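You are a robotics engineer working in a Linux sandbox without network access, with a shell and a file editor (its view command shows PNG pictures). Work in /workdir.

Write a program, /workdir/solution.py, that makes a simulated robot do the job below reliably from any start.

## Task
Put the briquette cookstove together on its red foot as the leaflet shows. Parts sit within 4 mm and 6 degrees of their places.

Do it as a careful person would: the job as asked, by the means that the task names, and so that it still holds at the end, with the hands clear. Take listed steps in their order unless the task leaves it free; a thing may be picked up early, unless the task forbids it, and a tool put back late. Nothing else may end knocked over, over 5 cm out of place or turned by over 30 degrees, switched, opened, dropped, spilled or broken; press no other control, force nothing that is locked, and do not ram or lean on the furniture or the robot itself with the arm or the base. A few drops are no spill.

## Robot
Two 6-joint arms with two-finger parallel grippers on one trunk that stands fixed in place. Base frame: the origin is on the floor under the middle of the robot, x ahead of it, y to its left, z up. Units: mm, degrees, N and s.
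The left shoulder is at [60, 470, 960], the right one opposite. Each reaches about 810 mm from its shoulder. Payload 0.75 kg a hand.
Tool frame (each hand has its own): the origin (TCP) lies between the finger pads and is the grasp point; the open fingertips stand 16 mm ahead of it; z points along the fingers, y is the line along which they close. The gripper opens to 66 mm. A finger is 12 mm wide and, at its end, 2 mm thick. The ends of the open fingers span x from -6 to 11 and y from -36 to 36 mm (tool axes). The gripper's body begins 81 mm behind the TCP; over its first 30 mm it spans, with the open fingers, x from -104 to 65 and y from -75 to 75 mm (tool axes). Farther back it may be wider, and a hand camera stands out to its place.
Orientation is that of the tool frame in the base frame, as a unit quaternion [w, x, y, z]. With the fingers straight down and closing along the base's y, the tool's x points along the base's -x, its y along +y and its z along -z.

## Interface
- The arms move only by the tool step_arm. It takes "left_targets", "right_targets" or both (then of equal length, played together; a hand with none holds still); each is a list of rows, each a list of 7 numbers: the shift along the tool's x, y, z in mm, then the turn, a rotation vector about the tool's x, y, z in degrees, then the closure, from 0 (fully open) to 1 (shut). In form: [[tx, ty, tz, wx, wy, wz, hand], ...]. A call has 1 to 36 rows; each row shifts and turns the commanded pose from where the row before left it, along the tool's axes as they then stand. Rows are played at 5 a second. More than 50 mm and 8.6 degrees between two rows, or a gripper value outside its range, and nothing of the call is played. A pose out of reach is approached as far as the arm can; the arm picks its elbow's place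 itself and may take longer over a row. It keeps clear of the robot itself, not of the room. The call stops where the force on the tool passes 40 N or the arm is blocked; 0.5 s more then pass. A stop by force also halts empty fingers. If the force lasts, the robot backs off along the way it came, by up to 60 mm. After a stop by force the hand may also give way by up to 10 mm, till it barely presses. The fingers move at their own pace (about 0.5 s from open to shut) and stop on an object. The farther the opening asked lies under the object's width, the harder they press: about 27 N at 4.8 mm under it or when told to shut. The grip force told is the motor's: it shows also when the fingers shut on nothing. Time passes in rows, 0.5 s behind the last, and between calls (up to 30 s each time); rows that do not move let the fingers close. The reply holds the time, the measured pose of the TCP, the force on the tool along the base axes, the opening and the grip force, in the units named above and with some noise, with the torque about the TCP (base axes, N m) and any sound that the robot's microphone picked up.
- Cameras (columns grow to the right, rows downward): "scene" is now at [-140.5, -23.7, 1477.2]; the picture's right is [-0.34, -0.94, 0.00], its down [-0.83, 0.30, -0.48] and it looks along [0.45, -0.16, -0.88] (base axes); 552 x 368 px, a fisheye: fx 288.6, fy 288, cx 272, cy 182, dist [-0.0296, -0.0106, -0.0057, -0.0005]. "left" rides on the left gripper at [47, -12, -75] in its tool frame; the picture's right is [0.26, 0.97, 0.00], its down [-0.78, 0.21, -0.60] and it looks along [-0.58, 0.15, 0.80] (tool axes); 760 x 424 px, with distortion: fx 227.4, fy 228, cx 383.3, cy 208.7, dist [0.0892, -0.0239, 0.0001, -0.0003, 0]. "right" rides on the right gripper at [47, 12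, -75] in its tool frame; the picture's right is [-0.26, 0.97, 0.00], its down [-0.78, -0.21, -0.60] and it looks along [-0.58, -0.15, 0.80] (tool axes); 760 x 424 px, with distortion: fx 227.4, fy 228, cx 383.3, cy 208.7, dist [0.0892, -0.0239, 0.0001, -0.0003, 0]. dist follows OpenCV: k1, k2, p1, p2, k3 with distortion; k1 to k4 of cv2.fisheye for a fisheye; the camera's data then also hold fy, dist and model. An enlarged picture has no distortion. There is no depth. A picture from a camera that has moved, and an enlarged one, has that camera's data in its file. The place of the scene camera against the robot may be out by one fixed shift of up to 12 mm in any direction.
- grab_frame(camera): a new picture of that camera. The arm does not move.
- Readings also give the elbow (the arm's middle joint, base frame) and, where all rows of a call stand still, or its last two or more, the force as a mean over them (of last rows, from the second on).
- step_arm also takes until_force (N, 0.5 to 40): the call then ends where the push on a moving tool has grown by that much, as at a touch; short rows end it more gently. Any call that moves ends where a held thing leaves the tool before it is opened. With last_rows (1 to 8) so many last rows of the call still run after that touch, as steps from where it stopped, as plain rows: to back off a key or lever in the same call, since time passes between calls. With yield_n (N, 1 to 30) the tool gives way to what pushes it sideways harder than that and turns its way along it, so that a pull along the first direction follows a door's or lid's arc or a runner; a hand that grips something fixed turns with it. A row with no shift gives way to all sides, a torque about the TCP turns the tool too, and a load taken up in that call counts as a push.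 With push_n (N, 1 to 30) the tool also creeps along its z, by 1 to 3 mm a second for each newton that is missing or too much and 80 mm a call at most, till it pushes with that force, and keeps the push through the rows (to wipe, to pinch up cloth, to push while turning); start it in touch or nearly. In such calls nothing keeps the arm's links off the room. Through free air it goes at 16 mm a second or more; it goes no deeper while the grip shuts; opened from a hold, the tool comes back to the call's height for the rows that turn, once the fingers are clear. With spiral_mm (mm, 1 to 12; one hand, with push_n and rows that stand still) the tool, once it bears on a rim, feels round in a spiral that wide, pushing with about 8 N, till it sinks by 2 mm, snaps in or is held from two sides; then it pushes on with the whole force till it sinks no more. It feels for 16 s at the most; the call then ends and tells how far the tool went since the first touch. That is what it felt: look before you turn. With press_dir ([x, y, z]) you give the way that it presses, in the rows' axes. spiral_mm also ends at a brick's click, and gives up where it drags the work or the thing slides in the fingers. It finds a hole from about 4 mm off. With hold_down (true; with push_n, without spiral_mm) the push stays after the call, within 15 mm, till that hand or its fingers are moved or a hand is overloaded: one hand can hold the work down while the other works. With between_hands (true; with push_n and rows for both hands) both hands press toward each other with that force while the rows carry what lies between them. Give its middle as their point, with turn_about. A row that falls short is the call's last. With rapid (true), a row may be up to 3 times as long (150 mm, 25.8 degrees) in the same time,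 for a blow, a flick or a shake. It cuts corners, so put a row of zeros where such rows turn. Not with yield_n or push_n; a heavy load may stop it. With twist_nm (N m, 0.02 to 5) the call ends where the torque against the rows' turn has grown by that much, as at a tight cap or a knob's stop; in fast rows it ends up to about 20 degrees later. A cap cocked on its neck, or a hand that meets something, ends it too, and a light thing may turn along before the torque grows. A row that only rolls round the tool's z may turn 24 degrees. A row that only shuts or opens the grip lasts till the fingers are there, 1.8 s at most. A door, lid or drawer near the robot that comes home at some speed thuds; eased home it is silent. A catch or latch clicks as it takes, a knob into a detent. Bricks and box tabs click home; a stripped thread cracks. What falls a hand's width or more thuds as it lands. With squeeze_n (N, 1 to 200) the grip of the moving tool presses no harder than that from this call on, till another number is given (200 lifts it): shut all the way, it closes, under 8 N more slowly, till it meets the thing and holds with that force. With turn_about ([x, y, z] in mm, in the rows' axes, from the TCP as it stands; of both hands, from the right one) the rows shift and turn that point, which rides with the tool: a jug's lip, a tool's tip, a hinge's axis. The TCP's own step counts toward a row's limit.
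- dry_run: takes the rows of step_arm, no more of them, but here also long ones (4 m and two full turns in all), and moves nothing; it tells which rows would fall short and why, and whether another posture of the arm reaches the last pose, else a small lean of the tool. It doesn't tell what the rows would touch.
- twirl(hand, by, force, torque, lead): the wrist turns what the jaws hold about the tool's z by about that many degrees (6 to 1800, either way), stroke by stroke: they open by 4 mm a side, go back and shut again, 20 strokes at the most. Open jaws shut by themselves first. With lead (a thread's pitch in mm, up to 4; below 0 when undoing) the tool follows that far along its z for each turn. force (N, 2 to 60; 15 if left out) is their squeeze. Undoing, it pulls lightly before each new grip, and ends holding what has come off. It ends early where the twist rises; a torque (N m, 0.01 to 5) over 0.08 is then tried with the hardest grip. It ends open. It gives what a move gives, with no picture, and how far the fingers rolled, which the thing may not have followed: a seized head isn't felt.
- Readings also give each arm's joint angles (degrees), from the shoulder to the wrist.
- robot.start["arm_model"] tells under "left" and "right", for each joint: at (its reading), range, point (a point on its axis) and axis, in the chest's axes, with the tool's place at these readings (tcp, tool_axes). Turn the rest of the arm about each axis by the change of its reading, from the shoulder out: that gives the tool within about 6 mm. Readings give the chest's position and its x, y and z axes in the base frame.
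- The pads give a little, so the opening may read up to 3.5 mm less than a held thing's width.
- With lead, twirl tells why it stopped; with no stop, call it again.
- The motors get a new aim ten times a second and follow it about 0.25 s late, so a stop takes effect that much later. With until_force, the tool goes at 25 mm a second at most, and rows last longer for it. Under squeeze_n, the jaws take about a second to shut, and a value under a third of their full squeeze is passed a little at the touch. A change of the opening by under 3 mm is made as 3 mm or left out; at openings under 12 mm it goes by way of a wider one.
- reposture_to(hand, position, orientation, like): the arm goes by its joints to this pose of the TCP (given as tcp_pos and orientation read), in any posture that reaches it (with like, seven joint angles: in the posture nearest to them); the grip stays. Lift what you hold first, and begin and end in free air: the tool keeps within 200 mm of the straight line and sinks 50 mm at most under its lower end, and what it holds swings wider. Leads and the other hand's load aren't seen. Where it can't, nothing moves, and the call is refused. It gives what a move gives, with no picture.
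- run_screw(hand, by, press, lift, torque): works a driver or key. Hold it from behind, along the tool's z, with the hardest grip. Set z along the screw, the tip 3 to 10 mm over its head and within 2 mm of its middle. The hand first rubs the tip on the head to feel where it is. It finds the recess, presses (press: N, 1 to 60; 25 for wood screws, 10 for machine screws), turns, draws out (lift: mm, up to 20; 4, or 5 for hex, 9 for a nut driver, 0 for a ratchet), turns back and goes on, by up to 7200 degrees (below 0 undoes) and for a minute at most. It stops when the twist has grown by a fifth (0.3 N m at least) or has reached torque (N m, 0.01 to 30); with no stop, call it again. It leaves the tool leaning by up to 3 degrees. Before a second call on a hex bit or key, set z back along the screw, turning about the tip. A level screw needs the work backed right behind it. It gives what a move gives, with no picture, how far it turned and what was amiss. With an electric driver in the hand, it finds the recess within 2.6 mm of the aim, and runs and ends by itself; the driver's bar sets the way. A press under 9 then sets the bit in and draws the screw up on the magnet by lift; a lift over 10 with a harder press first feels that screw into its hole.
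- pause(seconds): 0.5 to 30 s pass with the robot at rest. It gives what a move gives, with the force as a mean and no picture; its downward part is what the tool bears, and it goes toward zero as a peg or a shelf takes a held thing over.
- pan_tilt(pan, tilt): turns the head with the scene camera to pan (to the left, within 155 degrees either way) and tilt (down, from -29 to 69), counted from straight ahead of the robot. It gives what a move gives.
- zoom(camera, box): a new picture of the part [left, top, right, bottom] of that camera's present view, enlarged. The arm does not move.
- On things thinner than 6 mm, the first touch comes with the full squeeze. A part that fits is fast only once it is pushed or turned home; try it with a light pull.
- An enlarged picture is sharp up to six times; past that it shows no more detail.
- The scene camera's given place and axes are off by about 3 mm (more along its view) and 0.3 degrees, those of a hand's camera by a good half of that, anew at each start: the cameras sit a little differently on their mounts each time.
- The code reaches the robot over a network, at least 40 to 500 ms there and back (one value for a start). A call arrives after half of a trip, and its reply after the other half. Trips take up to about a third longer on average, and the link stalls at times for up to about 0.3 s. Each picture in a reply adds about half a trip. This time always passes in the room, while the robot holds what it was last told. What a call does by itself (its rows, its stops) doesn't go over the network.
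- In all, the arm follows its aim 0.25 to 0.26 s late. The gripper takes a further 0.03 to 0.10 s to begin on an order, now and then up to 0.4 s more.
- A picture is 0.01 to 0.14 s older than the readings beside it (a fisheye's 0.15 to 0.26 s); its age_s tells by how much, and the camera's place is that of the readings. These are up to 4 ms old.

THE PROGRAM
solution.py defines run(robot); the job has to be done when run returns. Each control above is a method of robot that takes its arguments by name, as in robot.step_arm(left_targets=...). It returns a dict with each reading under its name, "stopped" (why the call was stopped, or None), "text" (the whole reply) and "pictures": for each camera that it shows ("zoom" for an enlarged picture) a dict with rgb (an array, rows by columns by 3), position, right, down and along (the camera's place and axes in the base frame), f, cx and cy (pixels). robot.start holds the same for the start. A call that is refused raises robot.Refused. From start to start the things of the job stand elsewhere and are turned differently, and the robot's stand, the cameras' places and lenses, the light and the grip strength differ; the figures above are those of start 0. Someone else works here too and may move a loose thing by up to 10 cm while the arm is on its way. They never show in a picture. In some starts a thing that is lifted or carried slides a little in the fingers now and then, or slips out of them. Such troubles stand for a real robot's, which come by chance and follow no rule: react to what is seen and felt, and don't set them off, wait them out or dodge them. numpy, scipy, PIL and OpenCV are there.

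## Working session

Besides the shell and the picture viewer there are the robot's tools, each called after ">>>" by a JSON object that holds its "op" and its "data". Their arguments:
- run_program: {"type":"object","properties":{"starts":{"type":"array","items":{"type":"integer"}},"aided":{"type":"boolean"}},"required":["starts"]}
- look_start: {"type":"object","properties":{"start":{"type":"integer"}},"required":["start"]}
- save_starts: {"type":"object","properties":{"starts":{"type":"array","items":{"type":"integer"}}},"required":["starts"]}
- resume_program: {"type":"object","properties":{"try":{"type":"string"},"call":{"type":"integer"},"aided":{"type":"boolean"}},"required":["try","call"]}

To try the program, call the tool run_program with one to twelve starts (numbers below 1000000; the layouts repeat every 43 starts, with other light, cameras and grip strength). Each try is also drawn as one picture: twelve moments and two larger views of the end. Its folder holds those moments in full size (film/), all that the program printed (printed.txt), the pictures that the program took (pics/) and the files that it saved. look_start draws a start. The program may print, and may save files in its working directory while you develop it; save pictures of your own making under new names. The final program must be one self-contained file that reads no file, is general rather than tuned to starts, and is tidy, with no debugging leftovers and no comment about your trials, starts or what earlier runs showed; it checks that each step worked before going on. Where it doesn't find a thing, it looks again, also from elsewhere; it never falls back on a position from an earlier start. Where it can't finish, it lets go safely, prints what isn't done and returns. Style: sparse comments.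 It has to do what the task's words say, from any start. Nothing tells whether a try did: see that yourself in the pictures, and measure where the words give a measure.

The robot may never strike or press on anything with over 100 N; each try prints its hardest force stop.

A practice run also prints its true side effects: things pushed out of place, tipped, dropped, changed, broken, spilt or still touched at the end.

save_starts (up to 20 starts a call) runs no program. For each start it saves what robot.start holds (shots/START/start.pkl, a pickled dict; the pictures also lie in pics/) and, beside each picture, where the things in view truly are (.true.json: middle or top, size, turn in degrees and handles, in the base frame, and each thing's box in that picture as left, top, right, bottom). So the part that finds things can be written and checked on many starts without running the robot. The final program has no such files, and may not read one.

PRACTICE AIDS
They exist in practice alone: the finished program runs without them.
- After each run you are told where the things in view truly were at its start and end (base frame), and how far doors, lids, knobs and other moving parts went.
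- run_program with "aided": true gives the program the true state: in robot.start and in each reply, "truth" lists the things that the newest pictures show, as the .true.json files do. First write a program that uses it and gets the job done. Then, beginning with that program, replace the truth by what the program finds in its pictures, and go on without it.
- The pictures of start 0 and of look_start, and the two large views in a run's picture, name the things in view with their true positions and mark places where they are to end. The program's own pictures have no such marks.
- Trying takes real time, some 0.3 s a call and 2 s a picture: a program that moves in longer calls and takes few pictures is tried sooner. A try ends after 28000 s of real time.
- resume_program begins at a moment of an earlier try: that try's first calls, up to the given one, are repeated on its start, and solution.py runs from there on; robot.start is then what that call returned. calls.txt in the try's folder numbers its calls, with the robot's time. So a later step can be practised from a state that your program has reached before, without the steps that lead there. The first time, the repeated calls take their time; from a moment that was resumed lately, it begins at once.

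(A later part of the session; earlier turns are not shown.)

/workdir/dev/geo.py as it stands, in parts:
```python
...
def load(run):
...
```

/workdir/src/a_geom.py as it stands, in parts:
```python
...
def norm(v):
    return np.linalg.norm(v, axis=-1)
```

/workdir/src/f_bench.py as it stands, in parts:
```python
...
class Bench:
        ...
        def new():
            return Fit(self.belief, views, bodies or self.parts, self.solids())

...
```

View /workdir/runs/046_start121/film.png

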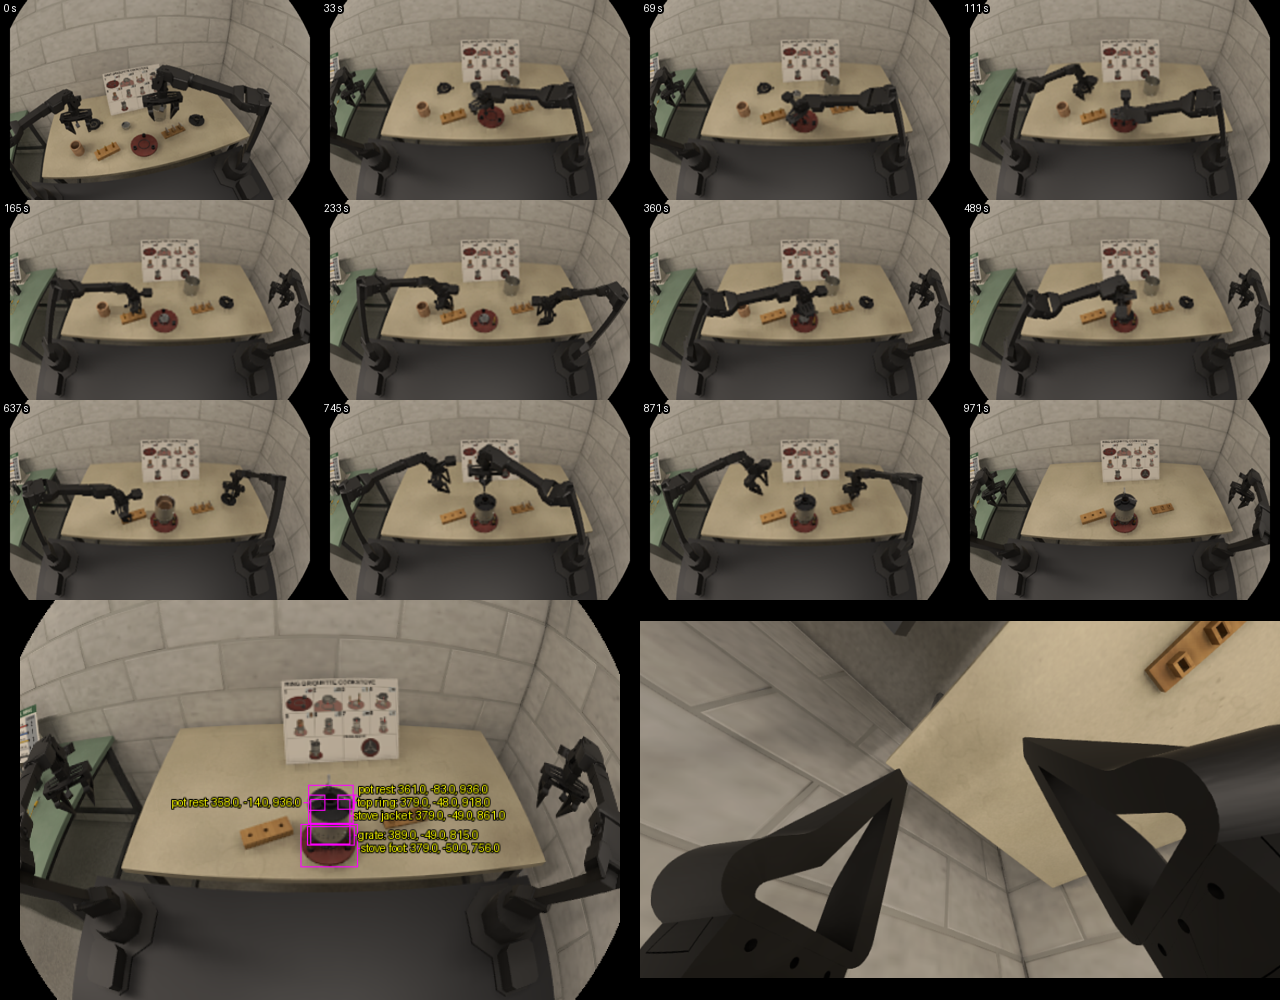

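```bash
cd /workdir && sed -n 1,6p runs/046_start132/calls.txt && cat runs/046_start132/pics/641_zoom.json | head -c 600; echo; python - <<'E'
import glob,json,os,numpy as np
from PIL import Image,ImageDraw
feet={214:(500,-25),120:(448,-25),121:(379,-50),122:(390,-28),123:(352,-57),124:(411,-22),125:(456,-24),126:(448,-21),127:(349,-77),131:(412,-15),132:(409,-13),133:(404,-23)}
sel=[122,124,125,126,127,131,132]
W=Image.new('RGB',(8*200,len(sel)*140))
for r,s in enumerate(sel):
    fs=sorted(glob.glob(f'runs/046_start{s}/pics/*_zoom.png'))
    good=[]
    for f in fs:
        j=json.load(open(f[:-4]+'.json')); p=np.array(j['position']); a=np.array(j['along'])
        t=np.r_[feet[s],820]-p; d=np.linalg.norm(t)
        if 170<d<420 and t@a/d>0.97: good.append(f)
    n=len(good)
    for c,q in enumerate((0.40,0.46,0.52,0.58,0.64,0.70,0.76,0.999)):
        im=Image.open(good[int(q*n)]).convert('RGB'); im=im.resize((200,140)); ImageDraw.Draw(im).text((2,2),f'{s} {os.path.basename(good[int(q*n)])[:3]}',fill='yellow'); W.paste(im,(c*200,r*140))
W.save('pics/hidden046.png')
E
```

```text
1 4.0 s step_arm
2 9.8 s step_arm
3 11.2 s pan_tilt
4 12.4 s pause
5 12.7 s grab_frame
6 13.2 s grab_frame
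{"position": [224.4, 72.8, 1004.6], "right": [0.1329, 0.9874, -0.0852], "down": [0.6791, -0.0281, 0.7335], "along": [0.7219, -0.1554, -0.6744], "f": 712.3, "cx": 679.9, "cy": -18.7, "age_s": 0.031}
```

View /workdir/pics/hidden046.png

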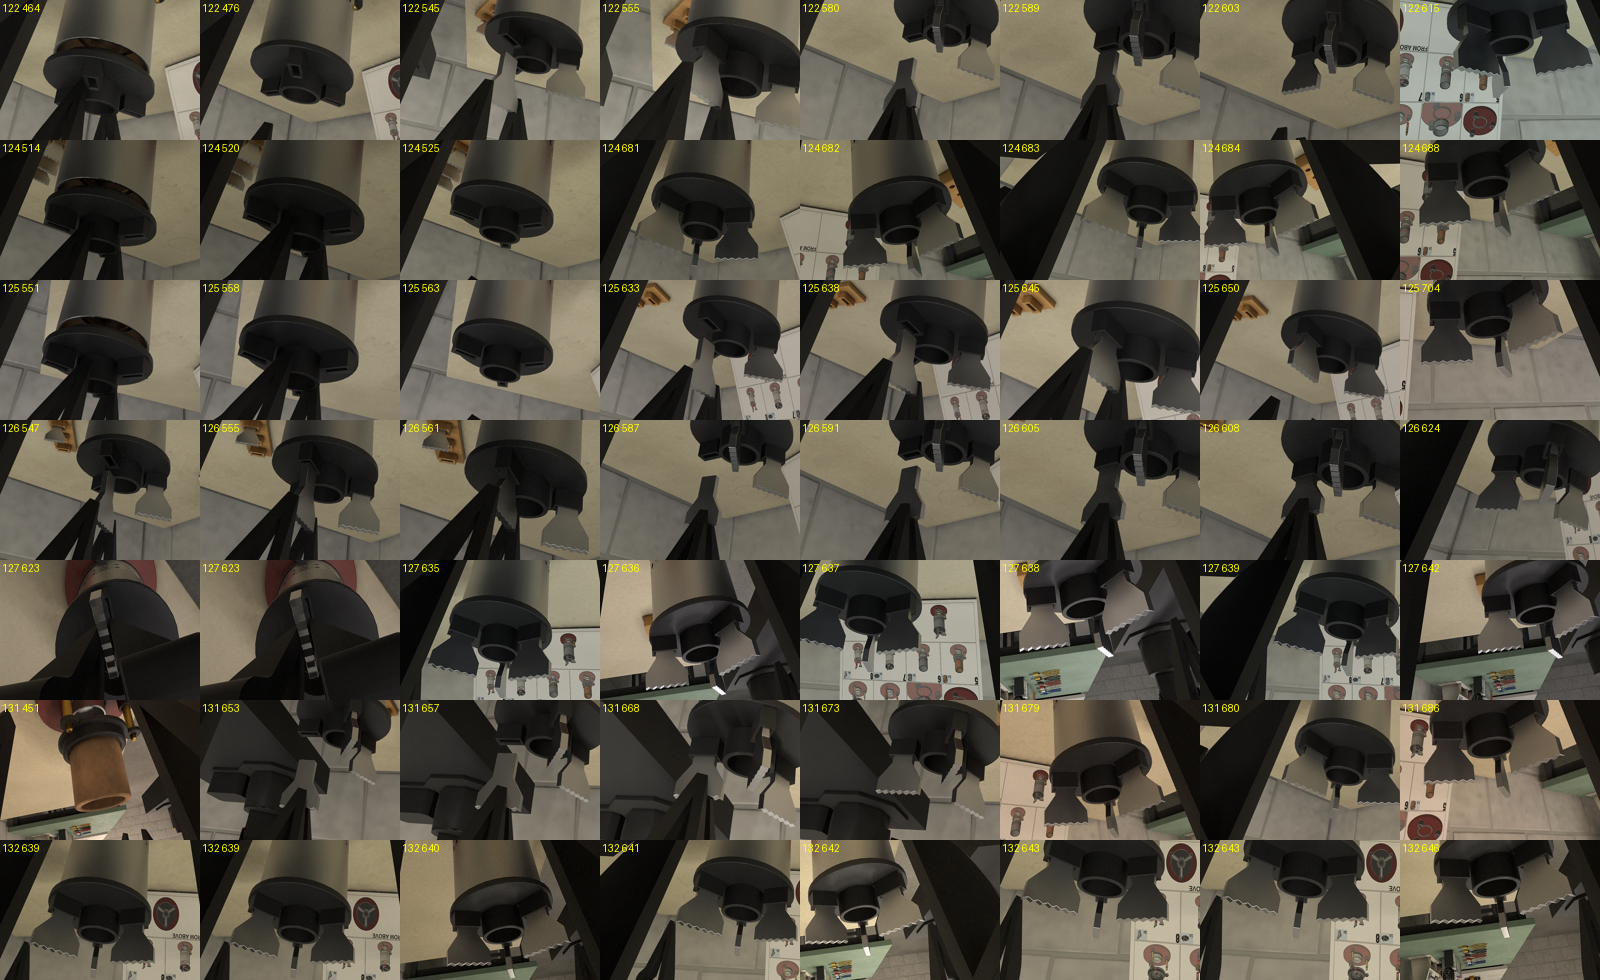

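```bash
cd /workdir && python - <<'E'
import glob,json,os,numpy as np
from PIL import Image,ImageDraw
feet={214:(500,-25),120:(448,-25),121:(379,-50),122:(390,-28),123:(352,-57),124:(411,-22),125:(456,-24),126:(448,-21),127:(349,-77),131:(412,-15),132:(409,-13),133:(404,-23)}
sel=[214,122,124,125,126,127,131,132,133]
W=Image.new('RGB',(8*200,len(sel)*130))
for r,s in enumerate(sel):
    fs=sorted(glob.glob(f'runs/046_start{s}/pics/*_zoom.png')); good=[]
    for f in fs:
        j=json.load(open(f[:-4]+'.json')); p=np.array(j['position']); R=np.array([j['right'],j['down'],j['along']])
        if p[2]>1150 or j['along'][2]<-0.85: continue
        w,h=Image.open(f).size
        v=R@(np.r_[feet[s],800]-p); u=np.array([j['cx'],j['cy']])+j['f']*v[:2]/v[2]
        if v[2]>150 and 0<u[0]<w and 0<u[1]<h and np.linalg.norm(p[:2]-feet[s])>170: good.append(f)
    n=len(good)
    for c,q in enumerate((0.5,0.58,0.65,0.72,0.79,0.86,0.92,0.97)):
        f=good[int(q*n)]; im=Image.open(f).convert('RGB').rotate(180).resize((200,130)); ImageDraw.Draw(im).text((2,2),f'{s} {os.path.basename(f)[:3]}',fill='yellow'); W.paste(im,(c*200,r*130))
W.save('pics/hidden046b.png')
E
```

```text
(no output)
```

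View /workdir/pics/hidden046b.png

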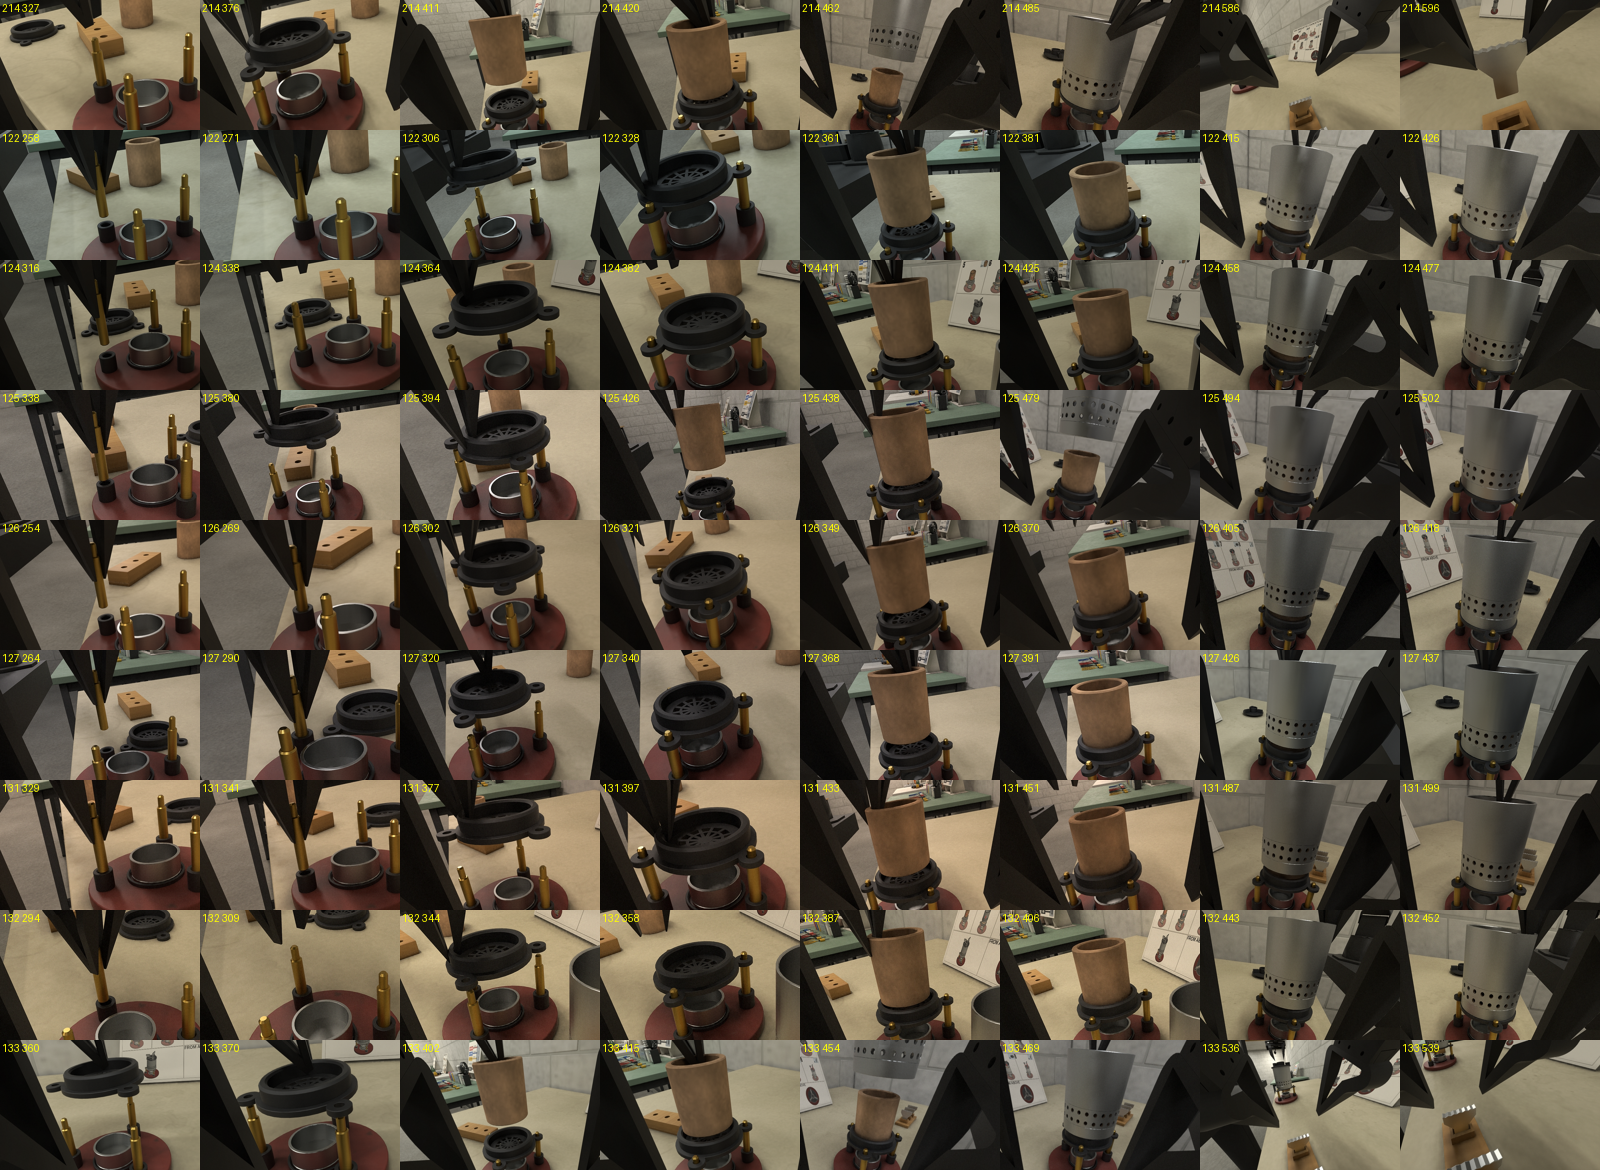

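```bash
cd /workdir && cmp solution.py runs/046_start133/solution.py && cmp solution.py bak/final_046.py && echo same; grep -nE '^\s*#|"""' solution.py | grep -iE "start|trial|run |runs|earlier|debug|practice"
```

```text
same
415:        """The colours, and the way that the edges run (as doubled angles), both spread by so many pixels."""
```

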